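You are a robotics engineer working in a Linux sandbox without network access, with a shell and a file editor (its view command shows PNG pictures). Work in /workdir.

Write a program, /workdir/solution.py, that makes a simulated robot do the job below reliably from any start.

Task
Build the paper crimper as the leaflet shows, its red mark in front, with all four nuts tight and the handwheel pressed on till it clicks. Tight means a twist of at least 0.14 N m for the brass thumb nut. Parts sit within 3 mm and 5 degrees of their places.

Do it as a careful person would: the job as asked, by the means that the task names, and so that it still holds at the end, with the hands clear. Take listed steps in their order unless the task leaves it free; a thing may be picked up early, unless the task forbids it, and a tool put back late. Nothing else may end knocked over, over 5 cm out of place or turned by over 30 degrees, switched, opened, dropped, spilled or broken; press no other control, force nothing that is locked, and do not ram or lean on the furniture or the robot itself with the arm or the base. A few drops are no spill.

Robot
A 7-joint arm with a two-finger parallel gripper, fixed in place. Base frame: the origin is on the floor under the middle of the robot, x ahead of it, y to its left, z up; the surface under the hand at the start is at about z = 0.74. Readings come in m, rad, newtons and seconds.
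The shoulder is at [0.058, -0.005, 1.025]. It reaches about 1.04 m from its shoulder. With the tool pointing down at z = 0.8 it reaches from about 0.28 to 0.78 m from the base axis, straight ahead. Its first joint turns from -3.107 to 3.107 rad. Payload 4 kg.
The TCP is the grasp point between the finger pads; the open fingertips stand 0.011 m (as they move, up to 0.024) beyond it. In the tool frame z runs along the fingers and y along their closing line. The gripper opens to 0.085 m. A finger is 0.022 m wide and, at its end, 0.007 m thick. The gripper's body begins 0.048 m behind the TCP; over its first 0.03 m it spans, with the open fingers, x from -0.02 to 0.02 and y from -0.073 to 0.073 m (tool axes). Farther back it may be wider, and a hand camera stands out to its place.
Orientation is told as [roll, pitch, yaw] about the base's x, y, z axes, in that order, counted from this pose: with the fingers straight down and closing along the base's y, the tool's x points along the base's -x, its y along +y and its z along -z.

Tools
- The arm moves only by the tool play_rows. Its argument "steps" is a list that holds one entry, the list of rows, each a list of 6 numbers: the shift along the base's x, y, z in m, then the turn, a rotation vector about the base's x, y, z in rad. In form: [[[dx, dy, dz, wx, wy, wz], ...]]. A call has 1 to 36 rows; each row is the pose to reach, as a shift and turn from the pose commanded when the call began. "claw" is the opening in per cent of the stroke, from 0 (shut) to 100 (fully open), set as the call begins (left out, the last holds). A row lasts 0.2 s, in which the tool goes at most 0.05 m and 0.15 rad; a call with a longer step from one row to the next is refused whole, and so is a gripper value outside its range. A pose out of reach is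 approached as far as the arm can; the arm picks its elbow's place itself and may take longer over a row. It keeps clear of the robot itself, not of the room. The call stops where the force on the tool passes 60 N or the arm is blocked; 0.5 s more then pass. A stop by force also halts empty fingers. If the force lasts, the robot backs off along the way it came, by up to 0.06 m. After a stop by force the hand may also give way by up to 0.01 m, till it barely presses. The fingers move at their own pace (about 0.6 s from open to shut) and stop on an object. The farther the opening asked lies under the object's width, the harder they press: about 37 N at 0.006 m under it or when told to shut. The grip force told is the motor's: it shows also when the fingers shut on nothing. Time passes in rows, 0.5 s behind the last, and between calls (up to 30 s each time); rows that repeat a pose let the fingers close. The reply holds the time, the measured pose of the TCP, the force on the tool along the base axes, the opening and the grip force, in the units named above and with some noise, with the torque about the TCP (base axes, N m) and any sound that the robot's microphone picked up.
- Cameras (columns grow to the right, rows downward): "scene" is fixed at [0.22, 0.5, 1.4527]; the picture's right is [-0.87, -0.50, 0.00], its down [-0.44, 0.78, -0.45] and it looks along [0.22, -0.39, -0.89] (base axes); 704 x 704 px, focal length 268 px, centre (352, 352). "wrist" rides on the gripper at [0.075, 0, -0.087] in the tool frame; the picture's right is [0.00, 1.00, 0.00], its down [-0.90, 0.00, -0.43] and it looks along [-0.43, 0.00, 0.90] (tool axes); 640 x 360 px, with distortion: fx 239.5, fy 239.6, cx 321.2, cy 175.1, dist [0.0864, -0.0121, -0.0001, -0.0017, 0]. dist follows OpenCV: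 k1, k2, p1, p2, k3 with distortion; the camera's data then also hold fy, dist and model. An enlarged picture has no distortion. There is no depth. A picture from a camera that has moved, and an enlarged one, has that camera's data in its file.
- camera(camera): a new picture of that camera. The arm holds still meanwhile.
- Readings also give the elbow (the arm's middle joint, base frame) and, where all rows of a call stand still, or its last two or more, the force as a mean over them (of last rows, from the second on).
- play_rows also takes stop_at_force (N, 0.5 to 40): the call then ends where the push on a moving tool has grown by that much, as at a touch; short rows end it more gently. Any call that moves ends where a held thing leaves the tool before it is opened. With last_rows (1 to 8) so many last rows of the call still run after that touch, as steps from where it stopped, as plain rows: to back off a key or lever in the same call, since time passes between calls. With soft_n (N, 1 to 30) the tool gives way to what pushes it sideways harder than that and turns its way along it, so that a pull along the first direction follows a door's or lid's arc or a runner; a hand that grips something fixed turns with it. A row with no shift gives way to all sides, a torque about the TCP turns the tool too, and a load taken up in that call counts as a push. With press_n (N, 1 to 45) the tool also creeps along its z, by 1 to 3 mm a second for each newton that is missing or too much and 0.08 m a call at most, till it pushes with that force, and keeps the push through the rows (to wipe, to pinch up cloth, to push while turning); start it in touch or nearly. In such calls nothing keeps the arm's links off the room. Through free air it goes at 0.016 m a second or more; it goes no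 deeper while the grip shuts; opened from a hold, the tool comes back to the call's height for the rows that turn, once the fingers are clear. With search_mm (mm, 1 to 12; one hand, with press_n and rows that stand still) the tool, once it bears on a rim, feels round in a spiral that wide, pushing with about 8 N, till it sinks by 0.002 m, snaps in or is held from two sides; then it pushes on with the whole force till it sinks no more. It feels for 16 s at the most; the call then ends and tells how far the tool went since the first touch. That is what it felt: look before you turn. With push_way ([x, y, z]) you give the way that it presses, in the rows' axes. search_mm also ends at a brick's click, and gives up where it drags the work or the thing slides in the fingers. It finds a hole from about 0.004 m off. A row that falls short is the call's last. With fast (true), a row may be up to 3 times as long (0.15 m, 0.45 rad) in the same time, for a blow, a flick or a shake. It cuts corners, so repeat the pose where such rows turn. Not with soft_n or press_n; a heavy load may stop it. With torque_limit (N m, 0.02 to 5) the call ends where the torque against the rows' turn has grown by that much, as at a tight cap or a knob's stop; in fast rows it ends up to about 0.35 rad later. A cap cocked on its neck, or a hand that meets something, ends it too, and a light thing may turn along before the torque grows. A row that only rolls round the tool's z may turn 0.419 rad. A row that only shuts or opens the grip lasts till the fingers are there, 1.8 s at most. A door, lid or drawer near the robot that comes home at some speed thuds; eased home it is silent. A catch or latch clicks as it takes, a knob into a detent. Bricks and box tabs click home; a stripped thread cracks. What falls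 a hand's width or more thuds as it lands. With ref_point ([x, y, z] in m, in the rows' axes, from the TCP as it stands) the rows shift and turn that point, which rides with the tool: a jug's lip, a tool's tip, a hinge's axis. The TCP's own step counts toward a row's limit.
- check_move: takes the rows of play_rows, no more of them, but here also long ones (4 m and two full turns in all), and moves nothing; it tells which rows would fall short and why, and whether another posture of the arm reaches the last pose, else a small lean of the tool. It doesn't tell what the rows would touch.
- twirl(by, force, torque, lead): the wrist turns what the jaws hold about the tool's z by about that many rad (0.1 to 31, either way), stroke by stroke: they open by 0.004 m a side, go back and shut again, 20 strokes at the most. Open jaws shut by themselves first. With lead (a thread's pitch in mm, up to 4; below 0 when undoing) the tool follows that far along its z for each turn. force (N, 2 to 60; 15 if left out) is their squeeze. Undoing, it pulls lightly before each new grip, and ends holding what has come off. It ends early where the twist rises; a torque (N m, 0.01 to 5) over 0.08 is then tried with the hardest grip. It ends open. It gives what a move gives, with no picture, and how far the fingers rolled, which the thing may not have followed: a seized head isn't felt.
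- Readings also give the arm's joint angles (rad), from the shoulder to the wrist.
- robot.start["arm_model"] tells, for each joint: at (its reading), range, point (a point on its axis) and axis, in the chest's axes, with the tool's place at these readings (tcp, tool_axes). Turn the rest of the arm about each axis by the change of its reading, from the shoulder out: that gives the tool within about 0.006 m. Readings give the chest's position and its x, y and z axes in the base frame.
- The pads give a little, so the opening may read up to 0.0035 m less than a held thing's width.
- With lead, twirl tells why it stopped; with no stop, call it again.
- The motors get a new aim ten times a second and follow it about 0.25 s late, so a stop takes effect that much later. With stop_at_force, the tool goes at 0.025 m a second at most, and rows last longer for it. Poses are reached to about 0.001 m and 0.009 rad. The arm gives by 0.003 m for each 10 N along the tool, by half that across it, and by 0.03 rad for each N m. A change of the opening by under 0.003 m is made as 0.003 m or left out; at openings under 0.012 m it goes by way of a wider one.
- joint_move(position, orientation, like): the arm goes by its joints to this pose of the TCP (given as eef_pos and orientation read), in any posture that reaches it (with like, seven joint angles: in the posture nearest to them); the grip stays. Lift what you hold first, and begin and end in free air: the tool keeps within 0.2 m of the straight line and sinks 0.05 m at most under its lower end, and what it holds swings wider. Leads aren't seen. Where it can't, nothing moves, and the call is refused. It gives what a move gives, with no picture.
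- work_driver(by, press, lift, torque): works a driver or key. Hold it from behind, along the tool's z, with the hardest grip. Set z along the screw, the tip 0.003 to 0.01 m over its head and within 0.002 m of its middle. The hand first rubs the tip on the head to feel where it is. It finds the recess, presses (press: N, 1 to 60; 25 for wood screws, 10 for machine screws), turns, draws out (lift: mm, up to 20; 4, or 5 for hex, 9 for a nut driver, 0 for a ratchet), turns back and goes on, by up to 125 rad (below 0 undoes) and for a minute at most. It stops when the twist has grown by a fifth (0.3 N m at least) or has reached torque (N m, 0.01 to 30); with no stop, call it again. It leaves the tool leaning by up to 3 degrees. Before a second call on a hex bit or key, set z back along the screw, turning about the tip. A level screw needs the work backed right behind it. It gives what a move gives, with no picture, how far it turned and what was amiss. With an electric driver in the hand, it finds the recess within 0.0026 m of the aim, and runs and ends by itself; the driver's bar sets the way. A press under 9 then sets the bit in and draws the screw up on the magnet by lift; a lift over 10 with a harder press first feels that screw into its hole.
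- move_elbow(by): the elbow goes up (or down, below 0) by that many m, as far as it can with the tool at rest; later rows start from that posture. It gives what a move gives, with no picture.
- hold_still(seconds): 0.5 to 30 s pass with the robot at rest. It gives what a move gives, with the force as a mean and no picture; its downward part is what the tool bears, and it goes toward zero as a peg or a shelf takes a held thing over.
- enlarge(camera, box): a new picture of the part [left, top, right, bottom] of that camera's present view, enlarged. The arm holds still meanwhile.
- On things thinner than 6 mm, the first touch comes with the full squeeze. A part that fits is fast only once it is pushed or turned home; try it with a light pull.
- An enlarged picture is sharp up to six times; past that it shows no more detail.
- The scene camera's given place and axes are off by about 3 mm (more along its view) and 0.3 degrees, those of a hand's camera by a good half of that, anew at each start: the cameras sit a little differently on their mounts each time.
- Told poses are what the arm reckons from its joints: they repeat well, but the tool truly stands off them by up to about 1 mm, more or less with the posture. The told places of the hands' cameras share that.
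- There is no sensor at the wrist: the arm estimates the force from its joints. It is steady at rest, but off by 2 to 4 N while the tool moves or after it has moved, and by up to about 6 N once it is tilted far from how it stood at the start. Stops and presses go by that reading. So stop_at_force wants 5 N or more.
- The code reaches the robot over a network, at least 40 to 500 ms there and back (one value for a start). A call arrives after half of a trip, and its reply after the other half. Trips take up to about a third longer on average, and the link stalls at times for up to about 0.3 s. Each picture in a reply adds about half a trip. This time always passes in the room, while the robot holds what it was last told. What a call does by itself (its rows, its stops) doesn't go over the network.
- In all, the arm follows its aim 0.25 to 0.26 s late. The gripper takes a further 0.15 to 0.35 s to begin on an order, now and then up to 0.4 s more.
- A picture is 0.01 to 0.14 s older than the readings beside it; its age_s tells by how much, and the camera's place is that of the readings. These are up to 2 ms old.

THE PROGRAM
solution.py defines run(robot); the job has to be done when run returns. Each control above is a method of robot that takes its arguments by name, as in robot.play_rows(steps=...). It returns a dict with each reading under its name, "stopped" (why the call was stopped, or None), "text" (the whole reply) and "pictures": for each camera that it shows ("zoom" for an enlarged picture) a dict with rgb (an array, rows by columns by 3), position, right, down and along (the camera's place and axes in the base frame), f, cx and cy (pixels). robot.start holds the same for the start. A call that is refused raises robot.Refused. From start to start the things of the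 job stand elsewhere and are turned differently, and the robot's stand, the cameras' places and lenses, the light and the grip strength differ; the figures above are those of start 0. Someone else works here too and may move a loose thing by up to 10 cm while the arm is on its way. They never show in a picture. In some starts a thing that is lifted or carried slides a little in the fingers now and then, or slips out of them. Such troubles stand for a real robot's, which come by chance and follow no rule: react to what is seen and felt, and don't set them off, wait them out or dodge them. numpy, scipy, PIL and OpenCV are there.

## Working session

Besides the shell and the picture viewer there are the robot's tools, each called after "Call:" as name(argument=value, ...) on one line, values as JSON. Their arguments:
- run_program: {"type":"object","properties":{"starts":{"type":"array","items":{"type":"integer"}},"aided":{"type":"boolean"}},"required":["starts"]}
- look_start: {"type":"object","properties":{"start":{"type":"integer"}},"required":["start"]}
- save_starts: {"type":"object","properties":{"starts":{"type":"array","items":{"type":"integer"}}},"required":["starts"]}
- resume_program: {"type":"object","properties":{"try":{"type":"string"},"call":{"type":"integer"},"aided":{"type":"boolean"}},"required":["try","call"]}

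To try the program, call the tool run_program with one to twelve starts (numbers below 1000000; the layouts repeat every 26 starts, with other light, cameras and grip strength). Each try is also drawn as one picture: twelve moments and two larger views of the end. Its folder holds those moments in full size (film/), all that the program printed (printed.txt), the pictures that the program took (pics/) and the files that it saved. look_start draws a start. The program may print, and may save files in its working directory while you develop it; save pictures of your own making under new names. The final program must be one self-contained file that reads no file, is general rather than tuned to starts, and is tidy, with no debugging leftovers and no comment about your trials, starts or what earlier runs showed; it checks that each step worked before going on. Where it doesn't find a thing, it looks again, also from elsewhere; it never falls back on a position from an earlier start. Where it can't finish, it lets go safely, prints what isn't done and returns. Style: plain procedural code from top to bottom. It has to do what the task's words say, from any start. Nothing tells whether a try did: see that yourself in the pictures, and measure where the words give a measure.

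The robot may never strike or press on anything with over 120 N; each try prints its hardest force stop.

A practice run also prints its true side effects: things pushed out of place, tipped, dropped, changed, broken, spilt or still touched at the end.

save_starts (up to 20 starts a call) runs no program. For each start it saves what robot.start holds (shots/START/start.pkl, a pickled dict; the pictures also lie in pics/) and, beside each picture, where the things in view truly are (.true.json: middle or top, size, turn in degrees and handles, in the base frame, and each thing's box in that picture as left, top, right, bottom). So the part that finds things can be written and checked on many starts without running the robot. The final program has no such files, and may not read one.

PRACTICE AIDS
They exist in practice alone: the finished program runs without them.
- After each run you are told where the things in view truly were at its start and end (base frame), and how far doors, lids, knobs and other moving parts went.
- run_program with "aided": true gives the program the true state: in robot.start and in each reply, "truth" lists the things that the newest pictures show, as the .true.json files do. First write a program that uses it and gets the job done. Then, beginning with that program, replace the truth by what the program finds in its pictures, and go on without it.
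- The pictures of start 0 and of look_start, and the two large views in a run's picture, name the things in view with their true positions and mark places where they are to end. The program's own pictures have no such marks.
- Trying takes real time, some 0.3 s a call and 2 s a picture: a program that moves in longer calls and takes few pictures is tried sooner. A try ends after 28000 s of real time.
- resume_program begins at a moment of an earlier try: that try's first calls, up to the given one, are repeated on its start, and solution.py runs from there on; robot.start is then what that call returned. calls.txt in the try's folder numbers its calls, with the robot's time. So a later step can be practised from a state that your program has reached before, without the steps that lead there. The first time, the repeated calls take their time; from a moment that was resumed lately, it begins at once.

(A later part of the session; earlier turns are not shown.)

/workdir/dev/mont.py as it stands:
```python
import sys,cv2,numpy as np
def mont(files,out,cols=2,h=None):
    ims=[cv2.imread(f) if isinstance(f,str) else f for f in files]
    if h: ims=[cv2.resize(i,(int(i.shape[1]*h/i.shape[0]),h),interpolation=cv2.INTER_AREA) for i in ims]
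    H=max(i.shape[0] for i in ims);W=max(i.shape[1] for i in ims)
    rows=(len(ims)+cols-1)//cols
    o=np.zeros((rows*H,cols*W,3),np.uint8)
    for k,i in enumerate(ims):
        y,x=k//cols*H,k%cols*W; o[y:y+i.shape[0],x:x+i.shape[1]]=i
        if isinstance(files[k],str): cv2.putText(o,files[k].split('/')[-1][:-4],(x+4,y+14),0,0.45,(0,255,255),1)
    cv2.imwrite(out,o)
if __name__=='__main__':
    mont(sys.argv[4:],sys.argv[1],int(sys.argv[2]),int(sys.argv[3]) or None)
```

```bash
cd /workdir; cat src/f_plan.py; cat src/b_kit.py
```

```text
# ---------------------------------------------------------------- the leaflet's steps
# entry: how far before its place a part first meets the crimper. way: how it goes on from there.
# catch: over what distance it may then catch. thread: how much of the way it has to be screwed.
# short: how far from its place it may be let go. anchor: the part that it goes onto, if not the base.

def step_for(name, kind, pose, entry, **more):
    return dict(dict(name=name, kind=kind, pose=pose, entry=entry, way=-Z, catch=5, thread=0, short=0, anchor=None), **more)


SIDES = {"left": -1, "right": 1}
ENDS = {"front": -1, "rear": 1}
FRONT_TABLE = step_for("front feed table", "feed table", shift(0, -44, 20.5), PIN_TOP)
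GOLD_ROLLER = step_for("gold roller", "gold roller", shift(0, 0, 58.5) @ ON_END, 21)
STEPS = [
    *(step_for(f"lower {side} block", "bearing block", shift(75 * x, 0, 16) @ turn(Z, 90), 86, catch=18)
      for side, x in SIDES.items()),
    step_for("silver roller", "silver roller", shift(0, 0, 26.5) @ ON_END, 21),
    FRONT_TABLE,
    step_for("rear feed table", "feed table", shift(0, 44, 20.5), PIN_TOP),
    *(step_for(f"upper {side} block", "bearing block", shift(75 * x, 0, 48) @ turn(Z, 90), 54, catch=18)
      for side, x in SIDES.items()),
    GOLD_ROLLER,
    *(step_for(f"{side} cap", "bearing cap", shift(75 * x, 0, 68) @ turn(Z, 90), 22, catch=18)
      for side, x in SIDES.items()),
    *(step_for(f"{end} {side} nut", "thumb nut", shift(75 * x, 24 * y, 77.5), 14, thread=6, short=6)
      for side, x in SIDES.items() for end, y in ENDS.items()),
    step_for("handwheel", "handwheel", shift(105, 0, 58.5) @ ON_END, 14, way=-X, anchor=GOLD_ROLLER),
    *(step_for(f"{side} peg", "guide peg", shift(42 * x, -44, 48), 12, short=5.5, anchor=FRONT_TABLE)
      for side, x in SIDES.items()),
]


# ---------------------------------------------------------------- choosing a grasp
# A hold: the turns from closing along the part's y, the width, half the size of what the pads
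# touch, the points aimed at, how far the fingertips go past them, and a cost.

STEEPEST = 62
TIPPED = turn(X, 33)
ACROSS, ENDWISE = ([turn(Z, angle), turn(Z, angle + 180)] for angle in (0, 90))
ALONG_HOLES = [turn(X, 90), turn(X, -90)]
ALL_ROUND = [turn(Z, angle) for angle in range(0, 360, 15)]
MIDDLE = [(0, 0, 0)]
ROLLER_HOLDS = [(ALL_ROUND, 31, (0, 66), MIDDLE, (8, 5), 0)]
ROLLER_HOLDS += [(ALL_ROUND, 31, (0, 66), [(0, 0, -z), (0, 0, z)], (5, 2), z / 3) for z in (15, 30, 45)]
ROLLER_HOLDS += [(ALL_ROUND, 10, (0, 88), [(0, 0, -80), (0, 0, 80)], (6, 4), 18)]
HOLDS = {
    "bearing block": [(ACROSS, 16, (35, 16), MIDDLE, (0, -5), 0),
                      (ENDWISE, 70, (8, 16), [(0, 0, 0), (0, 0, 8)], (5, 2, -1), 1.5),
                      (ALONG_HOLES, 32, (35, 8), MIDDLE, (4, 0, -3), 3)],
    "bearing cap": [(ENDWISE, 70, (8, 4), MIDDLE, (2.5, 1, 0, -1, -2, -3.5, -5), 0),
                    (ACROSS, 16, (35, 4), [(0, 0, 0), (-27, 0, 0), (27, 0, 0)], (2.5, 1, -1, -3), 1.5),
                    (ALONG_HOLES, 8, (35, 8), MIDDLE, (4, 0, -3), 3)],
    "feed table": [(ACROSS, 40, (58, 20.5), MIDDLE, (-6, -11, -13.5), 0),
                   (ALONG_HOLES, 41, (58, 20), MIDDLE, (-6, -11), 3)],
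    "silver roller": ROLLER_HOLDS,
    "gold roller": ROLLER_HOLDS,
    "thumb nut": [(ALL_ROUND, 22, (0, 5.5), MIDDLE, (2.5, 0, -2.5), 0)],
    "handwheel": [(ALL_ROUND, 50, (0, 7), MIDDLE, (8, 5, 2), 0)],
    "guide peg": [(ALL_ROUND, 14, (0, 7), [(0, 0, 0), (0, 0, 3)], (4.5, 2, 0), 0),
                  (ALL_ROUND, 14, (0, 7), [(0, 0, -3), (0, 0, -6)], (2, 0, -1.5, -3), 1)],
}


@functools.lru_cache
def grasps(kind):
    """Every way to hold a part: the tool's pose in the part's frame, the width, and a cost."""
    found = []
    for spins, width, (x, z), aims, pasts, cost in HOLDS[kind]:
        face = np.array(list(itertools.product(np.linspace(-x, x, 15), [0], np.linspace(-z, z, 15))))
        for aim, past, lean in itertools.product(aims, pasts, range(0, 360, 5)):
            tool = shift(aim) @ turn(Y, lean) @ OVERTURNED @ shift((past - fingertip(width)) * Z)
            touched = apply(inverse(tool), face)
            bite = min(16, fingertip(width) - touched[np.abs(touched[:, 0]) < 10, 2].min())
            if bite > 3.5:
                found += [dict(grasp=spin @ tool, width=width, cost=cost + 12 / bite) for spin in spins]
    return found


def alike_poses(kind, pose):
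    """The poses in which the part would look the same."""
    spins = ALL_ROUND if "round" in SHAPES[kind] else ACROSS
    flips = [SAME] if kind == "bearing block" or "ends differ" in SHAPES[kind] else [SAME, OVERTURNED]
    return [pose @ flip @ spin for flip in flips for spin in spins]


def obstacles(cell, but=None):
    leaflet = [(corners, planes - (0, 0, 0, 10)) for corners, planes in solids_of("leaflet", cell["leaflet"])]
    return solids_in(crimper(cell) + [thing for thing in cell["loose"] if thing is not but]) + cell["holders"] + leaflet


def room_cost(cell, tool, width, gaps, solids, least):
    """How cramped the hand is at the pose, with the best of the gaps beside the part; and that gap."""
    tool = within_reach(cell, tool)
    shut = apply(tool, hand_points(width))
    options = [(np.inf, None)]
    for gap in gaps:
        points = np.vstack([shut, apply(tool, hand_points(min(STROKE, width + gap)))])
        low = points[points[:, 2] < cell["base"][2, 3] + 2]
        if (low[:, 2] - floor_under(cell, low) < 1).any():
            continue
        points = np.vstack([points, points[points[:, 2] < cell["base"][2, 3] + STUD_TOP] + 12 * Z])
        room = distances(points, solids, 10.0).min()
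        if room > least:
            options.append((6 / (room + 1 - least) + 6 / gap, gap))
        if room == 10:
            break
    return min(options, key=lambda option: option[0])


def near(solids, point):
    return [solid for solid in solids if distances(point[None], [solid], 250.0)[0] < 250]


def tilt_cost(tools):
    tilt = np.degrees(np.arccos(np.clip(-tools[..., 2, 2], -1, 1)))
    return np.where(tilt <= STEEPEST, (tilt / 22) ** 2 + tilt / 30, np.inf)


def best_goal(cell, option, goals, solids, known):
    """Of the goals the one to which a part so held is best brought: the cost, the goal, the gap to let go."""
    best = np.inf, None, None
    tools = np.array(goals) @ option["grasp"]
    for goal, tool, cost in zip(goals, tools, tilt_cost(tools)):
        if cost < best[0]:
            facts = known.setdefault((tool.round(2) + 0.0).tobytes(), {})
            if "reach" not in facts:
                facts["reach"] = reach_cost(cell, tool, 3)
            if cost + facts["reach"] + 2 < best[0]:
                if "room" not in facts:
                    facts["room"], facts["gap"] = room_cost(cell, tool, option["width"], (8, 4), solids, 0.2)
                best = min(best, (cost + facts["reach"] + facts["room"], goal, facts["gap"]), key=lambda entry: entry[0])
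    return best


def clear_of_floor(cell, tools, widths):
    """For which of the tool's poses the corners of the fingertips stay off the floor."""
    clear = np.ones(len(tools), bool)
    for x, y in itertools.product((-11, 11), (-0.5, 0.5)):
        corners = np.einsum("nij,nj->ni", tools[:, :3], np.c_[0 * widths + x, y * widths, fingertip(widths), 0 * widths + 1])
        clear &= corners[:, 2] > floor_under(cell, corners)
    return clear


def plan_for(cell, thing, start, goals, most_lean, limit=40):
    """A good way to take the thing from the start to one of the goals; None if all cost over the limit."""
    solids = obstacles(cell, thing)
    here, there = near(solids, start[:3, 3]), near(solids, goals[0][:3, 3])
    options = grasps(thing["kind"])
    tools, widths, costs = (np.array([option[key] for option in options]) for key in ("grasp", "width", "cost"))
    least_after = np.min([tilt_cost(goal @ tools) for goal in goals], axis=0)
    least_before = np.where(clear_of_floor(cell, start @ tools, widths), tilt_cost(start @ tools) + costs, np.inf)
    best, known = None, {}
    for rank, i in enumerate(np.argsort(least_before + least_after)):
        if least_before[i] + least_after[i] + 3 + (rank / 300 if best else 0) >= limit:
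            break
        before = least_before[i] + reach_cost(cell, start @ tools[i], most_lean)
        if before + least_after[i] + 2.5 < limit:
            after, goal, release = best_goal(cell, options[i], goals, there, known)
            if before + after + 1.2 < limit:
                cost, gap = room_cost(cell, start @ tools[i], options[i]["width"], (14, 7), here, 1.0)
                if before + after + cost < limit:
                    limit = before + after + cost
                    best = dict(options[i], thing=thing, cost=limit, goal=goal, gap=gap, release=release)
    return best


def free_spot(cell, thing):
    """A place where the mat is clear and handy."""
    spots = apply(cell["mat"], list(itertools.product(range(-290, 291, 10), range(-90, 91, 10), [6])))
    room = distances(spots, obstacles(cell, thing), 120.0)
    return spots[np.argmax(room - 0.2 * np.abs(np.linalg.norm(spots[:, :2], axis=1) - 540))]


def by_way_of_mat(cell, thing, seats, limit):
    """A way to set the thing down so that it can be taken to a seat from there for less than the limit.

    It may also be set down as it now leans, or tipped, to settle by itself. If the fingers have
    no room otherwise, it is let go just above the mat.
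    """
    kind, spot, height = thing["kind"], shift(free_spot(cell, thing)), cell["mat"][2, 3]
    rests = SHAPES[kind]["rests"][:2] + [(shift(-thing["pose"][:3, 3]) @ thing["pose"], 360), (TIPPED, 360)]
    for above, (rest, period) in itertools.product((0, 4), rests):
        stops = [alike_poses(kind, resting(kind, spot @ turn(Z, angle) @ rest, height + above)) for angle in range(0, period, 30)]
        while stops:
            plan = plan_for(cell, thing, thing["pose"], sum(stops, []), 14, 50)
            if not plan:
                break
            if plan_for(cell, thing, resting(kind, levelled(kind, plan["goal"]), height), seats, 3, limit):
                return plan
            stops = [poses for poses in stops if not any(pose is plan["goal"] for pose in poses)]
    return None


def choose_plan(cell, step, thing):
    """How to get the thing onto the crimper: at once, or by first setting it down nearby."""
    seats = alike_poses(step["kind"], shift(step["short"] * Z) @ cell["base"] @ step["pose"])
    direct = plan_for(cell, thing, thing["pose"], seats, 3)
    detour = None
    if not direct or direct["cost"] > 18:
        detour = by_way_of_mat(cell, thing, seats, direct["cost"] - 8 if direct else 36)
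    return dict(detour or direct, direct=not detour) if detour or direct else None


# ---------------------------------------------------------------- the kit
# A part's frame lies in its middle, with z along its holes or its axis. The base's frame lies in
# the middle of the plate's top, with x to the right when the red mark is in front.

TABLE_HEIGHT = 740
MAT = np.array([700, 300, 8])
PLATE = np.array([190, 150, 14])
STUDS = [np.array([x, y, 0]) for x in (-75, 75) for y in (-24, 24)]
PINS = [np.array([x, y, 0]) for x in (-42, 42) for y in (-44, 44)]
STUD_TOP, PIN_TOP, SHAFT_END = 86, 11.5, 112

# Colours as log(red / green) and log(blue / green), each from its palest to its deepest.
TINTS = {"mat": ((-0.06, 0.01), (-0.16, 0.05)), "teal": ((-0.26, -0.04), (-0.65, -0.12)),
         "cream": ((0.03, -0.08), (0.09, -0.18)), "wood": ((0.14, -0.27), (0.27, -0.5)),
         "brass": ((0.05, -0.45), (0.35, -1.4)), "red": ((0.45, 0.12), (1.3, 0.33)),
         "steel": ((-0.02, 0.01), (0.03, -0.05))}


def bar_shape(half, holes=(), hole_size=0.0, spacing=2.5):
    half = np.array(half, float)
    mouths = [ring((x, 0, side * half[2]), side * Z, hole_size) for x in holes for side in (-1, 1)]
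    return dict(edges=np.vstack([box_edges(-half, half, spacing=spacing)] + mouths), solids=[box(-half, half)])


def block_shape():
    edges = bar_shape((35, 8, 16), (-24, 24), 3.5)["edges"]
    edges = [edges[(np.abs(edges[:, 0]) > 6.5) | (edges[:, 2] < 15)]]
    for s in (-1, 1):
        edges.append(line((5.5 * s, -8, 16), (5.5 * s, 8, 16), Z, -s * X))
        edges.append(line((-5.5, 8 * s, 5.5), (5.5, 8 * s, 5.5), Z, s * Y))
        edges += [line((5.5 * s, 8 * t, 16), (5.5 * s, 8 * t, 5.5), t * Y, -s * X) for t in (-1, 1)]
    solids = [box((-35, -8, -16), (35, 8, 5.5)), box((-35, -8, -16), (-5.5, 8, 16)), box((5.5, -8, -16), (35, 8, 16))]
    return dict(edges=np.vstack(edges), solids=solids)


def roller_shape(shaft_end):
    edges = [line(-62 * Z, 62 * Z, radius=16.2, spacing=4)]
    for s, end in ((-1, 88), (1, shaft_end)):
        edges += [ring(66 * s * Z, s * Z, 15.5, 48, rim=True, radius=1.5), ring(end * s * Z, s * Z, 5, 24, rim=True, radius=1),
                  line(67 * s * Z, (end - 1) * s * Z, radius=5)]
    return dict(edges=np.vstack(edges), solids=[rod(15.5, -66, 66), rod(5, -88, shaft_end)], core=15.5)


def nut_shape():
    edges = [line(-4.5 * Z, 4.5 * Z, radius=11, spacing=1.5)]
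    for s in (-1, 1):
        edges += [ring(5.5 * s * Z, s * Z, 11, 48, rim=True, radius=1), ring(5.5 * s * Z, s * Z, 3.2, 24)]
    return dict(edges=np.vstack(edges), solids=[rod(10.8, -5.3, 5.3)])


def wheel_shape():
    edges = [ring(-7 * Z, -Z, 24.3, 60, rim=True), ring(-7 * Z, -Z, 5.25, 30), ring(7 * Z, Z, 24.9, 60, rim=True),
             line(-7 * Z, 7 * Z, radius=24.9, spacing=1.5), ring(10 * Z, Z, 22, 40, rim=True)]
    return dict(edges=np.vstack(edges), solids=[rod(25, -7, 7), rod(22, 7, 10)])


def peg_shape():
    edges = [ring(7 * s * Z, s * Z, 7, 40, rim=True, radius=1.2) for s in (-1, 1)]
    edges += [line(-6 * Z, 6 * Z, radius=7, spacing=1.5), line(-18 * Z, -8 * Z, radius=3), ring(-19 * Z, -Z, 2.8, 16)]
    return dict(edges=np.vstack(edges), solids=[rod(6.9, -6.8, 6.8), rod(3, -19, -6.8)])


def base_shape():
    low, high = -PLATE * (0.5, 0.5, 1), PLATE * (0.5, 0.5, 0)
    mark = box_edges((-30, -73.5, -1), (30, -66.5, 0), spacing=3)
    edges = [box_edges(low, high, 3.3, 5), mark[mark[:, 2] == 0]]
    solids = [box(low + (1, 1, 0), high - (1, 1, 0.6))]
    for feet, top in ((STUDS, STUD_TOP - 0.3), (PINS, PIN_TOP)):
        for foot in feet:
            edges += [line(foot + 2 * Z, foot + (top - 2) * Z, radius=3, spacing=3), ring(foot + top * Z, Z, 1.85, 10)]
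            solids.append(rod(3, 0, top - 0.5, foot))
    return dict(edges=np.vstack(edges), solids=solids)


def leaflet_shape():
    """The board that leans back behind the mat; its frame lies in the middle of its foot."""
    foot, top = np.array([0, 0, 3.0]), np.array([0, 150, 263.0])
    face = unit(np.cross(X, top - foot))
    edges = [line(end - 210 * X, end + 210 * X, face, face, spacing=8) for end in (foot, top)]
    edges += [line(foot + x * X, top + x * X, face, face, spacing=8) for x in (-210, 210)]
    corners = [end + x * X for end in (foot, top, 150 * Y) for x in (-210, 210)]
    return dict(edges=np.vstack(edges), solids=[hull(corners)])


ON_SIDE, ON_END, OVERTURNED = turn(X, 90), turn(Y, 90), turn(X, 180)

# rests: the ways in which a thing can lie, each with the turn after which it then looks the same.
# pitch: the step in which pictures are searched for it. perch: how high a holder may keep it.
SHAPES = {
    "mat": dict(bar_shape(MAT / 2, spacing=12), tint="mat"),
    "base": dict(base_shape(), tint="teal"),
    "leaflet": leaflet_shape(),
    "gold roller": dict(roller_shape(SHAFT_END), tint="brass", round=True, pitch=3, perch=1.2, rests=[(ON_END, 360)]),
    "silver roller": dict(roller_shape(88), tint="steel", round=True, pitch=3, perch=1.2, rests=[(ON_END, 180)]),
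    "feed table": dict(bar_shape((58, 20, 20.5), (-42, 42), 3.35), tint="wood", pitch=2.5,
                       rests=[(SAME, 180), (ON_SIDE, 180)]),
    "handwheel": dict(wheel_shape(), tint="red", round=True, pitch=2,
                      rests=[(ON_END, 360), (SAME, 1), (OVERTURNED, 1)]),
    "bearing block": dict(block_shape(), tint="cream", pitch=1.6,
                          rests=[(SAME, 180), (ON_SIDE, 360), (OVERTURNED, 180)]),
    "bearing cap": dict(bar_shape((35, 8, 4), (-24, 24), 3.5), tint="teal", pitch=1.6,
                        rests=[(SAME, 180), (ON_SIDE, 180)]),
    "thumb nut": dict(nut_shape(), tint="brass", round=True, pitch=1, rests=[(SAME, 1), (ON_END, 180)]),
    "guide peg": dict(peg_shape(), tint="red", round=True, pitch=1.2, rests=[(SAME, 1), (ON_END, 360), (OVERTURNED, 1)]),
    "peg stand": dict(bar_shape((10, 10, 8), (0,), 3.4), tint="wood", pitch=1.2, rests=[(SAME, 90)]),
}
for lopsided in ("gold roller", "handwheel", "guide peg"):
    SHAPES[lopsided]["ends differ"] = True
KIT = {"gold roller": 1, "silver roller": 1, "feed table": 2, "handwheel": 1, "bearing block": 4, "bearing cap": 2,
       "thumb nut": 4, "guide peg": 2, "peg stand": 2}


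def solids_of(kind, pose):
    return placed(SHAPES[kind]["solids"], pose)


def resting(kind, pose, height):
    """The pose raised or lowered till the thing's lowest point is at that height."""
    return shift((height - corners_of(solids_of(kind, pose))[:, 2].min()) * Z) @ pose
```

```bash
cd /workdir; cat src/c_vision.py; cat dev/t_top.py
```

```text
# ---------------------------------------------------------------- pictures

def camera_pose(picture):
    pose = shift(1000 * np.asarray(picture["position"]))
    axes = np.transpose([picture["right"], picture["down"], picture["along"]])
    pose[:3, :3] = Rotation.from_matrix(axes).as_matrix()
    return pose


def make_view(picture, correction=SAME, screens=()):
    """A picture without distortion; screens are solids that may hide things in it."""
    image = cv2.GaussianBlur(np.asarray(picture["rgb"], np.float32), (0, 0), 0.8)
    return dict(image=image, told=camera_pose(picture), camera=camera_pose(picture) @ correction, f=picture["f"],
                centre=np.array([picture["cx"], picture["cy"]]) - 0.5, screens=list(screens), cast=np.zeros(2))


def project(view, points):
    local = apply(inverse(view["camera"]), points)
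    depth = np.maximum(local[..., 2:], 1.0)
    return view["f"] * local[..., :2] / depth + view["centre"], depth[..., 0]


def inside(view, pixels, margin=3):
    height, width = view["image"].shape[:2]
    return ((pixels >= margin) & (pixels < (width - margin, height - margin))).all(axis=-1)


def sample(image, pixels):
    return cv2.remap(image, pixels.astype(np.float32), None, cv2.INTER_LINEAR, borderMode=cv2.BORDER_REPLICATE)


def tint_of(colours):
    return np.log((colours[..., ::2] + 6) / (colours[..., 1:2] + 6))


def likeness(colours, cast, name):
    """From 0 to 1: how near the colours are to the named tint."""
    tint, (pale, deep) = tint_of(colours) - cast, np.array(TINTS[name])
    nearest = pale + np.clip((tint - pale) @ (deep - pale) / np.sum((deep - pale) ** 2), 0, 1)[..., None] * (deep - pale)
    leeway = 0.035 + 0.14 * np.linalg.norm(nearest, axis=-1)
    return np.clip(2 - np.linalg.norm(tint - nearest, axis=-1) / leeway, 0, 1)


def colour_cast(colours, name):
    """The camera's colour cast, from colours that mostly have the named tint."""
    return np.median(tint_of(colours).reshape(-1, 2), axis=0) - np.mean(TINTS[name], axis=0)


def colour_match(view, kind, pose, screens=()):
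    """The share of the thing's body that has its colour, less where its surroundings have it too."""
    body = SHAPES[kind]["solids"][0][0]
    rim = cv2.convexHull(project(view, apply(pose, body))[0].astype(np.float32))[:, 0]
    rim = np.vstack([np.linspace(a, b, 5)[1:] for a, b in zip(rim, np.roll(rim, 1, axis=0))])
    middle, depth = project(view, pose[:3, 3])
    shares = []
    for pixels in (np.vstack([middle + part * (rim - middle) for part in (0.45, 0.65, 0.85)]),
                   rim + unit(rim - middle) * 5 * view["f"] / depth):
        points = apply(view["camera"], depth * np.c_[(pixels - view["centre"]) / view["f"], np.ones(len(pixels))])
        pixels = pixels[inside(view, pixels) & ~hidden(points, view["camera"][:3, 3], view["screens"] + list(screens), 0)]
        if len(pixels) == 0:
            return shares[0] if shares else 0.0
        shares.append(likeness(sample(view["image"], pixels[None]), view["cast"], SHAPES[kind]["tint"]).mean())
    return shares[0] * (1 if SHAPES[kind]["tint"] == "cream" else min(1, 1.3 - 1.2 * shares[1]))


def edges_in_sight(view, shape, pose, screens):
    """The edge samples that the view shows: points, pixels, directions there, and pixels per mm."""
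    eye = view["camera"][:3, 3]
    points, tangents = outline(shape, apply(inverse(pose), eye))
    points, tangents = apply(pose, points), tangents @ pose[:3, :3].T
    pixels, depth = project(view, points)
    keep = inside(view, pixels) & ~hidden(points, eye, view["screens"] + list(screens), 0.7)
    along = unit(project(view, points + 0.1 * tangents)[0] - pixels)
    return points[keep], pixels[keep], along[keep], view["f"] / depth[keep]


def match_edges(view, shape, pose, reach, screens=()):
    """Pairs the edge samples in sight with the picture's edges within about `reach`.

    Gives the samples, the directions in which they are off, by how much, and their weights.
    """
    points, pixels, along, scale = edges_in_sight(view, shape, pose, screens)
    if len(points) < 4:
        return np.zeros((0, 3)), np.zeros((0, 3)), np.zeros(0), np.zeros(0)
    across = along[:, ::-1] * (-1, 1)
    spread = max(1.5, reach * np.median(scale))
    flutes = np.linalg.norm(apply(inverse(pose), points)[:, :2], axis=1) - shape.get("core", np.inf)
    leeway = (scale * np.maximum(flutes, 0))[:, None]
    offsets = np.arange(-np.ceil(2 * spread + leeway.max()) - 2, np.ceil(2 * spread + leeway.max()) + 3)
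    profile = np.mean([sample(view["image"], (pixels + slide * along)[:, None] + offsets[:, None] * across[:, None])
                       for slide in (-2, 0, 2)], axis=0)
    slope = np.linalg.norm(profile[:, 2:] - profile[:, :-2], axis=2)
    left, middle, right = slope[:, :-2], slope[:, 1:-1], slope[:, 2:]
    contrast = (middle / (np.linalg.norm(profile[:, 2:-2], axis=2) + 40)) ** 2
    strength = np.where((middle > left) & (middle >= right), contrast / (contrast + 0.05 ** 2), 0)
    where = offsets[2:-2] + np.clip(0.5 * (left - right) / np.minimum(left - 2 * middle + right, -1e-6), -1, 1)
    where -= np.clip(where, -leeway, leeway)
    best = np.arange(len(points)), np.argmax(strength * np.exp(-0.5 * (where / spread) ** 2), axis=1)
    gap, strength = where[best], strength[best]
    ways = np.c_[across, -(across * (pixels - view["centre"])).sum(1) / view["f"]] @ view["camera"][:3, :3].T
    return points, ways, gap / scale, strength / (1 + (gap / (0.6 * spread)) ** 2) ** 2


def edge_noise(view, pose, reach):
    return 0.8 * max(reach, 1.5 * project(view, pose[:3, 3])[1] / view["f"])


REACHES = (4, 3, 2, 1.5, 1, 0.7, 0.5, 0.35, 0.35)


def fit(views, shape, guess, slack, axes=SAME, screens=(), start=None, reaches=REACHES):
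    """The pose near the guess at which the shape's edges match best, and how well (0 to 1).

    slack tells how far off the guess may be, along and about the three axes.
    """
    basis = np.kron(np.eye(2), axes[:3, :3])
    prior = basis @ np.diag(np.r_[slack[:3], np.radians(slack[3:])] ** -2.0) @ basis.T
    pose = guess if start is None else start
    for reach in reaches:
        matrix, pull, weights = prior.copy(), prior @ step_between(pose, guess), []
        for view in views:
            points, ways, gaps, weight = match_edges(view, shape, pose, reach, screens)
            rows = np.c_[ways, np.cross(points - pose[:3, 3], ways)]
            trust = weight / edge_noise(view, pose, reach) ** 2
            matrix += rows.T @ (rows * trust[:, None])
            pull += rows.T @ (trust * gaps)
            weights.append(weight)
        pose = nudged(pose, np.linalg.solve(matrix, pull))
    weights = np.concatenate(weights)
    return pose, float(weights.sum() / max(len(weights), 30))


def edge_evidence(view, kind, pose, screens=(), benefit=0.0):
    """From 0 to 1: how well the thing's edges show in the view, whichever way they run.

    The benefit stands in for a way in which no edge in sight runs.
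    """
    _, ways, _, weight = match_edges(view, SHAPES[kind], pose, 0.5, screens)
    ways = unit(ways @ view["camera"][:3, :2])
    shares = (ways @ spokes(Z, 16)[:8, :2].T) ** 4
    weakest = ((weight @ shares + benefit) / (shares.sum(axis=0) + 1)).min()
    return np.sqrt(weakest * weight.sum() / max(len(weight), 30))


def evidence(view, kind, pose, screens=()):
    """From 0 to 1: how surely the view shows the thing there, by its edges and its colour."""
    return edge_evidence(view, kind, pose, screens) * min(1, colour_match(view, kind, pose, screens) / 0.7)


def shaft_contrast(view, pose, screens):
    """How clearly the far end of the gold roller's longer shaft stands out; middling if it is out of sight."""
    eye, axis = view["camera"][:3, 3], apply(pose, np.arange(92, SHAFT_END - 3, 2)[:, None] * Z)
    pixels = project(view, axis + np.array([-8, -2, 2, 8])[:, None, None] * unit(np.cross(pose[:3, 2], axis - eye)))[0]
    seen = inside(view, pixels).all(axis=0) & ~hidden(axis, eye, view["screens"] + list(screens), 2)
    colours = np.log(sample(view["image"], pixels) + 10)
    contrast = np.linalg.norm(colours[[0, 3]] - colours[1:3].mean(axis=0), axis=2).min(axis=0)
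    return np.median(contrast[seen]) if seen.sum() > 3 else 0.11


def notch_match(view, pose, screens):
    """How well the edges round a bearing block's middle match, where its notch tells top from bottom."""
    points, _, _, weight = match_edges(view, SHAPES["bearing block"], pose, 0.7, screens)
    return np.sum(weight[np.abs(apply(inverse(pose), points)[:, 0]) < 6] - 0.4)


def right_way_round(views, kind, pose, screens):
    """The pose, overturned if a gold roller's longer shaft or a block's notch shows on the other side."""
    tell = {"gold roller": shaft_contrast, "bearing block": notch_match}.get(kind)
    return max((pose, pose @ OVERTURNED), key=lambda option: sum(tell(view, option, screens) for view in views)) if tell else pose


def doubled(directions):
    """Directions as doubled-angle vectors, weighted so that rare ones count as much as common ones."""
    angle = 2 * np.arctan2(directions[:, 1], directions[:, 0])
    vectors = np.c_[np.cos(angle), np.sin(angle)]
    weights = 1 / (np.exp(3 * (vectors @ vectors.T - 1)).mean(axis=1) + 0.1)
    return vectors * weights[:, None] / weights.sum()


def likely_poses(view, shape, guess, slack, span, axes=SAME, screens=(), turns=40, most=4):
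    """The guess turned within the slack and shifted across the view, in the ways that match best."""
    depth, pitch = project(view, guess[:3, 3])[1], max(1, span / 20)
    scale = min(1, 1.4 * depth / view["f"] / pitch)
    field = np.dstack(edge_field(cv2.resize(view["image"], None, fx=scale, fy=scale, interpolation=cv2.INTER_AREA)))
    steps = np.arange(-span, span + 0.1, pitch)
    offsets = np.array(list(itertools.product(steps, steps)))
    spins = np.random.default_rng(0).uniform(-2, 2, (turns, 3)) * np.radians(slack[3:]) @ axes[:3, :3].T
    found = []
    for spin in np.vstack([np.zeros(3), spins]):
        pose = nudged(guess, np.r_[0, 0, 0, spin])
        _, pixels, along, _ = edges_in_sight(view, shape, pose, screens)
        if len(pixels) > 10:
            shifted = scale * (pixels[:, None] + 0.5 + offsets * view["f"] / depth) - 0.5
            score = np.einsum("ijk,ik->j", sample(field, shifted), doubled(along))
            found.append((score.max(), shift(view["camera"][:3, :2] @ offsets[score.argmax()]) @ pose))
    return [pose for _, pose in sorted(found, key=lambda pair: -pair[0])[:most]]


def top_view(view, plane, extent, pitch):
    """The picture laid on a level plane, within the extent: the image, and its first pixel's pose."""
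    height, width = view["image"].shape[:2]
    camera = inverse(plane) @ view["camera"]
    rays = np.c_[([(0, 0), (width, 0), (0, height), (width, height)] - view["centre"]) / view["f"], np.ones(4)]
    rays = rays @ camera[:3, :3].T
    reached = camera[:2, 3] + rays[:, :2] * camera[2, 3] / np.maximum(-rays[:, 2:], 0.01)
    low, high = np.clip([reached.min(axis=0), reached.max(axis=0)], -np.asarray(extent), extent)
    x, y = np.meshgrid(np.arange(low[0], high[0] + pitch, pitch), np.arange(low[1], high[1] + pitch, pitch))
    pixels = project(view, apply(plane, np.dstack([x, y, 0 * x])))[0]
    return sample(view["image"], pixels), inside(view, pixels), plane @ shift(*low, 0)


def edge_field(image, blur=1.0, faint=0.035):
    """Edge directions as doubled-angle vectors, of length near 1 on any clear edge."""
    smooth = cv2.GaussianBlur(image, (0, 0), blur)
    dx, dy = (cv2.Sobel(smooth, -1, *order) / 4 for order in ((1, 0), (0, 1)))
    xx, xy, yy = (dx * dx).sum(2), (dx * dy).sum(2), (dy * dy).sum(2)
    floor = (faint * (np.linalg.norm(smooth, axis=2) + 40)) ** 2
    return (yy - xx) / (xx + yy + floor), -2 * xy / (xx + yy + floor)


def sightings(view, kind, rest, period, ground, extent, pitch=1.0, most=6):
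    """Scores and poses at which the top outline and the colour of a thing on the ground show best."""
    shape, lying = SHAPES[kind], resting(kind, rest, 0)
    points, tangents = outline(shape, apply(inverse(lying), 1e5 * Z))
    points, tangents = apply(lying, points), tangents @ lying[:3, :3].T
    level = np.percentile(points[:, 2], 60 if kind != "base" else 10)
    points, tangents = (values[np.abs(points[:, 2] - level) < (16 if "round" in shape else 4)] for values in (points, tangents))
    image, valid, origin = top_view(view, ground @ shift(level * Z), extent, pitch)
    colour = likeness(image, view["cast"], shape["tint"]) * valid
    if colour.sum() * pitch ** 2 < 60:
        return []
    layers = [(layer * valid).astype(np.float32) for layer in (*edge_field(image), colour)]
    size = int(np.linalg.norm(points[:, :2], axis=1).max() / pitch) + 2
    angles = np.linspace(0, period, int(np.ceil(period / min(15, 140 / size))), endpoint=False)
    best, best_angle = np.zeros(valid.shape, np.float32), np.zeros(valid.shape)
    for angle in angles:
        x, y = np.round(apply(turn(Z, angle), points)[:, :2] / pitch + size).astype(int).T
        double = doubled(apply(turn(Z, angle), tangents))
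        kernels = np.zeros((3, 2 * size + 1, 2 * size + 1), np.float32)
        np.add.at(kernels[0], (y, x), double[:, 0])
        np.add.at(kernels[1], (y, x), double[:, 1])
        body = apply(turn(Z, angle) @ lying, shape["solids"][0][0])[:, :2] / pitch + size
        cv2.fillConvexPoly(kernels[2], cv2.convexHull(np.round(body).astype(np.int32)), 1)
        kernels[2] /= kernels[2].sum()
        cosine, sine, coloured = (cv2.filter2D(layer, -1, kernel, borderType=cv2.BORDER_CONSTANT)
                                  for layer, kernel in zip(layers, kernels))
        score = (cosine + sine + 0.1) * coloured
        best_angle[score > best] = angle
        best = np.maximum(best, score)
    peaks = np.argwhere((best == maximum_filter(best, max(9, size // 2))) & (best > 0.2))
    found = [(best[row, column], origin @ shift(pitch * column, pitch * row, -level) @ turn(Z, best_angle[row, column]) @ lying)
             for row, column in peaks]
    return sorted(found, key=lambda pair: -pair[0])[:most]


def stray_colour(view, kind, known):
    """For each pixel, how much nearer it is to the kind's colour than to that of the known thing or the table there."""
    names = list(TINTS)
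    expected = np.full(view["image"].shape[:2], names.index("cream"), np.uint8)
    for thing in sorted(known, key=lambda thing: thing["pose"][2, 3]):
        for corners, _ in solids_of(thing["kind"], thing["pose"]):
            rim = cv2.convexHull(project(view, corners)[0].astype(np.int32))
            cv2.fillConvexPoly(expected, rim, names.index(SHAPES[thing["kind"]]["tint"]))
    likes = [likeness(view["image"], view["cast"], name) for name in names]
    return (likes[names.index(SHAPES[kind]["tint"])] - np.choose(expected, likes)).astype(np.float32)


def poses_by_colour(views, kind, known, spots):
    """Poses near the spots, turned any way, at which the thing covers most of its stray colour; best first."""
    colours, random = [stray_colour(view, kind, known) for view in views], np.random.default_rng(0)
    solid = hull(corners_of(SHAPES[kind]["solids"][:1 if "round" in SHAPES[kind] else None]))
    body = skin(solid, 3.5 * SHAPES[kind]["pitch"])
    normals = solid[1][np.argmax(body @ solid[1][:, :3].T + solid[1][:, 3], axis=1), :3]

    def cover(steps):
        spins = Rotation.from_rotvec(steps[:, 3:]).as_matrix().transpose(0, 2, 1)
        points, faces, area = steps[:, None, :3] + body @ spins, normals @ spins, 0
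        for view, colour in zip(views, colours):
            pixels, depth = project(view, points)
            size = np.abs(((points - view["camera"][:3, 3]) * faces).sum(axis=2)) / depth ** 3
            area += sample(colour, pixels) * inside(view, pixels) * size
        return area.sum(axis=1)

    steps = np.c_[spots, Rotation.from_quat(random.normal(size=(len(spots), 4))).as_rotvec()]
    starts = steps[np.argsort(-cover(steps))[:100]]
    steps, scores = starts.copy(), cover(starts)
    for size in np.geomspace(8, 0.5, 400):
        tried = steps + size * random.normal(size=steps.shape) * (1, 1, 1, 0.04, 0.04, 0.04)
        score = cover(tried)
        better = (score > scores) & (np.linalg.norm((tried - starts)[:, :3], axis=1) < 40)
        steps[better], scores[better] = tried[better], score[better]
    return [nudged(SAME, step) for step in steps[np.argsort(-scores)]]
exec(open('/workdir/dev/dv.py').read())
def show(*a): pass
import os; fs=[]
for a in sys.argv[1:]:
    run,n=a.split(':'); ds=[lv(run,int(n)+i) for i in range(3)]; views=[d['view'] for d in ds]
    cell=ds[0]['cell']; cell['built']=STEPS[:len(cell['built'])]; cell['phantoms']=[]
    step=STEPS[len(cell['built'])]; kind=step['kind']; t=time.time()
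    part=anywhere_on_crimper(cell,step,views); print(a,kind,round(time.time()-t),end=' ')
    if part:
        print(ps(inverse(cell['base'])@part['pose']),round(part['score'],2),part['left'],end=' ')
        plan=None if os.environ.get("NOPLAN") else choose_plan(cell,step,part); print(plan and {k: v for k, v in plan.items() if k in ("width", "cost", "gap", "release", "direct")},round(time.time()-t),end=' ')
        if plan: print('tool z',(part['pose']@plan['grasp'])[:3,2],'at',apply(plan['grasp'],20*Z),end='')
    print(flush=True)
    k=len(fs)
    for i in (0,2):
        v=views[i]; im=canvas(v)
        if part: draw(v,SHAPES[kind],part['pose'],im)
        cv2.imwrite(f'/tmp/s{k}_{i}.png',im); fs.append(f'/tmp/s{k}_{i}.png')
    mat = dict(kind="mat", pose=cell["mat"] @ shift(-MAT[2] / 2 * Z))
    cv2.imwrite(f'/tmp/c{k}.png',(stray_colour(v,kind,[mat]+crimper(cell)+cell['loose'])*127+127).astype(np.uint8)); fs.append(f'/tmp/c{k}.png')
import subprocess; subprocess.run(['python3','/workdir/dev/mont.py','/tmp/a.png','3','240']+fs)
```

```bash
cd /workdir; cat dev/ed.py; cat dev/dv.py; for s in 2 3 4 7 12; do echo == $s; grep -n " top " runs/027_start$s/log.txt | head -12; done
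```

```text
def sub(f,a,b):
    f='/workdir/src/'+f; s=open(f).read(); assert s.count(a)==1,(f,a,s.count(a)); open(f,'w').write(s.replace(a,b))
def func(f,name,new):
    """replace a top-level function"""
    import re
    f='/workdir/src/'+f; s=open(f).read()
    m=re.search(r'^(@[^\n]*\n)?def '+name+r'\(.*?(?=\n\n\n|\Z)',s,re.S|re.M); assert m,name
    new=new.strip('\n')
    if new: s=s[:m.start()]+new+('\n' if m.end()==len(s) else '')+s[m.end():]
    else: s=s[:m.start()-2]+s[m.end()+1:]
    open(f,'w').write(s)
import sys,glob,pickle,json,time; sys.path.insert(0,'/workdir/dev')
from mont import mont
for _f in sorted(glob.glob('/workdir/src/*.py')): exec(compile(open(_f).read(),_f,'exec'))
import warnings; warnings.filterwarnings("ignore")
np.set_printoptions(precision=2,suppress=True,linewidth=170)
def canvas(view,gain=1.15): return np.clip(view['image'][:,:,::-1]*gain,0,255).astype(np.uint8).copy()
def draw(view,shape,pose,im=None,screens=(),label=None):
    if im is None: im=canvas(view)
    pts,n,gap,w=match_edges(view,shape,pose,0.35,screens)
    for u,ww in zip(project(view,pts)[0],w):
        cv2.circle(im,(int(u[0]*16),int(u[1]*16)),12,(0,255,0) if ww>0.3 else (0,0,255),-1,cv2.LINE_AA,4)
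    if label: cv2.putText(im,label,tuple(int(x) for x in project(view,pose[:3,3])[0]),0,.4,(0,255,255),1)
    return im
def ps(P): return f"{P[:3,3].round(1)} rpy {Rotation.from_matrix(P[:3,:3]).as_euler('xyz',degrees=True).round(1)}"
def load(run):
    d=pickle.load(open(f'/workdir/runs/{run}/data.pkl','rb')); cell=d['cell']; views={}
    for e in d['data']:
        fingers=[s for p in finger_poses(e['w']) for s in placed(FINGER,e['tool']@p)]
        views.setdefault(e['tag'],[]).append(dict(make_view(e['pic'],SAME,fingers),tool=e['tool'],w=e['w']))
    return cell,views
def truth(s):
    out=[]
    for f in glob.glob(f'/workdir/shots/{s}/pics/*.true.json'):
        for t in json.load(open(f))['things']:
            if not any(t['name']==o['name'] and t['centre']==o['centre'] for o in out): out.append(t)
    return out
def lv(run,n):
    d=pickle.load(open(glob.glob(f'/workdir/runs/{run}/v{n:03d}_*.pkl')[0],'rb')); d['view']['image']=d['view']['image'].astype(np.float32); return d
DEG=np.array((1,1,1,57.3,57.3,57.3))
def log(*a): pass
def show(*a): pass
== 2
250:[   773] v033 top [('feed table', '[446.08 605.58 852.93] rpy [147.8 -48.4 154.2]')] 0.15 left inf
251:[   773] v034 top [('feed table', '[446.08 605.58 852.93] rpy [147.8 -48.4 154.2]')] 0.15 left inf
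252:[   774] v035 top [('feed table', '[446.08 605.58 852.93] rpy [147.8 -48.4 154.2]')] 0.15 left inf
519:[  1658] v074 top [('bearing cap', '[382.27 406.99 770.53] rpy [-39.2 -72.6  92.3]')] 0.16 left inf
520:[  1658] v075 top [('bearing cap', '[382.27 406.99 770.53] rpy [-39.2 -72.6  92.3]')] 0.16 left inf
521:[  1658] v076 top [('bearing cap', '[382.27 406.99 770.53] rpy [-39.2 -72.6  92.3]')] 0.16 left inf
675:[  2658] v095 top [('thumb nut', '[396.98 532.13 808.26] rpy [-0.  55.  14.6]')] 0.33 left inf
676:[  2658] v096 top [('thumb nut', '[396.98 532.13 808.26] rpy [-0.  55.  14.6]')] 0.33 left inf
677:[  2658] v097 top [('thumb nut', '[396.98 532.13 808.26] rpy [-0.  55.  14.6]')] 0.33 left inf
== 3
234:[   699] v032 top [('feed table', '[392.68 541.95 779.86] rpy [-10.1  16.9  13.7]')] 0.78 left inf
235:[   699] v033 top [('feed table', '[392.68 541.95 779.86] rpy [-10.1  16.9  13.7]')] 0.78 left inf
236:[   700] v034 top [('feed table', '[392.68 541.95 779.86] rpy [-10.1  16.9  13.7]')] 0.78 left inf
311:[   947] v048 top [('bearing block', '[374.54 436.39 810.29] rpy [108.4  13.8 -43.5]')] 0.16 left inf
312:[   947] v049 top [('bearing block', '[374.54 436.39 810.29] rpy [108.4  13.8 -43.5]')] 0.16 left inf
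313:[   947] v050 top [('bearing block', '[374.54 436.39 810.29] rpy [108.4  13.8 -43.5]')] 0.16 left inf
527:[  1607] v080 top [('bearing cap', '[339.95 393.17 807.28] rpy [-0.8  0.2 30.9]')] 0.71 left inf
528:[  1607] v081 top [('bearing cap', '[339.95 393.17 807.28] rpy [-0.8  0.2 30.9]')] 0.71 left inf
529:[  1607] v082 top [('bearing cap', '[339.95 393.17 807.28] rpy [-0.8  0.2 30.9]')] 0.71 left inf
602:[  1819] v095 top [('bearing cap', '[314.98 345.08 759.67] rpy [-176.7   -9.6   11.5]')] 0.67 left inf
603:[  1819] v096 top [('bearing cap', '[314.98 345.08 759.67] rpy [-176.7   -9.6   11.5]')] 0.67 left inf
604:[  1819] v097 top [('bearing cap', '[314.98 345.08 759.67] rpy [-176.7   -9.6   11.5]')] 0.67 left inf
== 4
122:[   474] v013 top [('bearing block', '[487.07 432.51 776.28] rpy [   0.3   -0.  -113.8]')] 0.70 left inf
123:[   474] v014 top [('bearing block', '[487.07 432.51 776.28] rpy [   0.3   -0.  -113.8]')] 0.70 left inf
124:[   474] v015 top [('bearing block', '[487.07 432.51 776.28] rpy [   0.3   -0.  -113.8]')] 0.70 left inf
238:[   862] v034 top [('feed table', '[404.22 356.69 780.78] rpy [-90.2 -14.9  21.6]')] 0.76 left inf
239:[   862] v035 top [('feed table', '[404.22 356.69 780.78] rpy [-90.2 -14.9  21.6]')] 0.76 left inf
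240:[   862] v036 top [('feed table', '[404.22 356.69 780.78] rpy [-90.2 -14.9  21.6]')] 0.76 left inf
278:[   977] v044 top [('feed table', '[372.25 543.48 819.32] rpy [ 91.4 -64.8 -19.1]')] 0.21 left inf
279:[   977] v045 top [('feed table', '[372.25 543.48 819.32] rpy [ 91.4 -64.8 -19.1]')] 0.21 left inf
280:[   977] v046 top [('feed table', '[372.25 543.48 819.32] rpy [ 91.4 -64.8 -19.1]')] 0.21 left inf
346:[  1194] v054 top [('feed table', '[298.47 408.75 811.36] rpy [  21.5   72.7 -102.7]')] 0.16 left inf
347:[  1194] v055 top [('feed table', '[298.47 408.75 811.36] rpy [  21.5   72.7 -102.7]')] 0.16 left inf
348:[  1194] v056 top [('feed table', '[298.47 408.75 811.36] rpy [  21.5   72.7 -102.7]')] 0.16 left inf
== 7
190:[   610] v024 top [('feed table', '[529.88 476.7  778.57] rpy [95.  18.8 67.4]')] 0.79 left inf
191:[   610] v025 top [('feed table', '[529.88 476.7  778.57] rpy [95.  18.8 67.4]')] 0.79 left inf
192:[   610] v026 top [('feed table', '[529.88 476.7  778.57] rpy [95.  18.8 67.4]')] 0.79 left inf
290:[   916] v043 top [('feed table', '[488.3  531.72 803.76] rpy [ 46.6 -73.  -63. ]')] 0.42 left inf
291:[   916] v044 top [('feed table', '[488.3  531.72 803.76] rpy [ 46.6 -73.  -63. ]')] 0.42 left inf
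292:[   916] v045 top [('feed table', '[488.3  531.72 803.76] rpy [ 46.6 -73.  -63. ]')] 0.42 left inf
427:[  1325] v064 top [('bearing block', '[432.4  452.09 795.63] rpy [108.1  -8.  134.7]')] 0.19 left inf
428:[  1325] v065 top [('bearing block', '[432.4  452.09 795.63] rpy [108.1  -8.  134.7]')] 0.19 left inf
429:[  1325] v066 top [('bearing block', '[432.4  452.09 795.63] rpy [108.1  -8.  134.7]')] 0.19 left inf
600:[  1808] v091 top [('bearing cap', '[468.66 444.8  826.74] rpy [-0.2 37.8 45.4]')] 0.65 left inf
601:[  1808] v092 top [('bearing cap', '[468.66 444.8  826.74] rpy [-0.2 37.8 45.4]')] 0.65 left inf
602:[  1808] v093 top [('bearing cap', '[468.66 444.8  826.74] rpy [-0.2 37.8 45.4]')] 0.65 left inf
== 12
84:[   302] v008 top [('bearing block', '[474.75 404.77 777.38] rpy [-0.8 -0.1 52.3]')] 0.54 left inf
85:[   302] v009 top [('bearing block', '[474.75 404.77 777.38] rpy [-0.8 -0.1 52.3]')] 0.54 left inf
86:[   302] v010 top [('bearing block', '[474.75 404.77 777.38] rpy [-0.8 -0.1 52.3]')] 0.54 left inf
336:[   904] v051 top [('bearing block', '[499.21 563.72 757.24] rpy [-6.7 42.3 28.3]')] 0.08 left inf
337:[   904] v052 top [('bearing block', '[499.21 563.72 757.24] rpy [-6.7 42.3 28.3]')] 0.08 left inf
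338:[   905] v053 top [('bearing block', '[499.21 563.72 757.24] rpy [-6.7 42.3 28.3]')] 0.08 left inf
519:[  1436] v078 top [('bearing cap', '[508.82 492.7  806.56] rpy [ 179.6    0.1 -129.8]')] 0.70 left inf
520:[  1436] v079 top [('bearing cap', '[508.82 492.7  806.56] rpy [ 179.6    0.1 -129.8]')] 0.70 left inf
521:[  1436] v080 top [('bearing cap', '[508.82 492.7  806.56] rpy [ 179.6    0.1 -129.8]')] 0.70 left inf
596:[  1681] v093 top [('bearing cap', '[475.65 385.28 823.19] rpy [ -13.5   25.3 -173.8]')] 0.71 left inf
597:[  1681] v094 top [('bearing cap', '[475.65 385.28 823.19] rpy [ -13.5   25.3 -173.8]')] 0.71 left inf
598:[  1681] v095 top [('bearing cap', '[475.65 385.28 823.19] rpy [ -13.5   25.3 -173.8]')] 0.71 left inf
```

```bash
cd /workdir; for s in 2 3 4 7 12; do echo == $s; grep " top " runs/027_start$s/log.txt | grep nut | head -12; done; NOPLAN=1 python3 dev/t_top.py 027_start2:95
```

```text
== 2
[  2658] v095 top [('thumb nut', '[396.98 532.13 808.26] rpy [-0.  55.  14.6]')] 0.33 left inf
[  2658] v096 top [('thumb nut', '[396.98 532.13 808.26] rpy [-0.  55.  14.6]')] 0.33 left inf
[  2658] v097 top [('thumb nut', '[396.98 532.13 808.26] rpy [-0.  55.  14.6]')] 0.33 left inf
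== 3
[  2613] v117 top [('thumb nut', '[384.38 505.11 807.46] rpy [ -0.   63.5 -74.5]')] 0.29 left inf
[  2613] v118 top [('thumb nut', '[384.38 505.11 807.46] rpy [ -0.   63.5 -74.5]')] 0.29 left inf
[  2613] v119 top [('thumb nut', '[384.38 505.11 807.46] rpy [ -0.   63.5 -74.5]')] 0.29 left inf
== 4
[  2483] v125 top [('thumb nut', '[502.95 433.99 807.17] rpy [   0.    61.5 -148.2]')] 0.36 left inf
[  2483] v126 top [('thumb nut', '[502.95 433.99 807.17] rpy [   0.    61.5 -148.2]')] 0.36 left inf
[  2483] v127 top [('thumb nut', '[502.95 433.99 807.17] rpy [   0.    61.5 -148.2]')] 0.36 left inf
== 7
[  2604] v112 top [('thumb nut', '[403.46 427.31 807.06] rpy [180.   55.2 -52.7]')] 0.32 left inf
[  2604] v113 top [('thumb nut', '[403.46 427.31 807.06] rpy [180.   55.2 -52.7]')] 0.32 left inf
[  2604] v114 top [('thumb nut', '[403.46 427.31 807.06] rpy [180.   55.2 -52.7]')] 0.32 left inf
[  2827] v121 top [('thumb nut', '[423.16 442.84 871.58] rpy [-0.  80.5 57.8]')] 0.13 left inf
[  2827] v122 top [('thumb nut', '[423.16 442.84 871.58] rpy [-0.  80.5 57.8]')] 0.13 left inf
[  2827] v123 top [('thumb nut', '[423.16 442.84 871.58] rpy [-0.  80.5 57.8]')] 0.13 left inf
== 12
[  2423] v114 top [('thumb nut', '[467.04 389.27 807.47] rpy [180.   53.3  47.1]')] 0.35 left inf
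[  2423] v115 top [('thumb nut', '[467.04 389.27 807.47] rpy [180.   53.3  47.1]')] 0.35 left inf
[  2423] v116 top [('thumb nut', '[467.04 389.27 807.47] rpy [180.   53.3  47.1]')] 0.35 left inf
[  2608] v123 top [('thumb nut', '[434.81 468.43 819.01] rpy [   0.    88.7 -158. ]')] 0.13 left inf
[  2608] v124 top [('thumb nut', '[434.81 468.43 819.01] rpy [   0.    88.7 -158. ]')] 0.13 left inf
[  2608] v125 top [('thumb nut', '[434.81 468.43 819.01] rpy [   0.    88.7 -158. ]')] 0.13 left inf
027_start2:95 thumb nut 16 [-2.  32.6 46.3] rpy [-0.  55.  58.1] 0.33 inf None 16 
```

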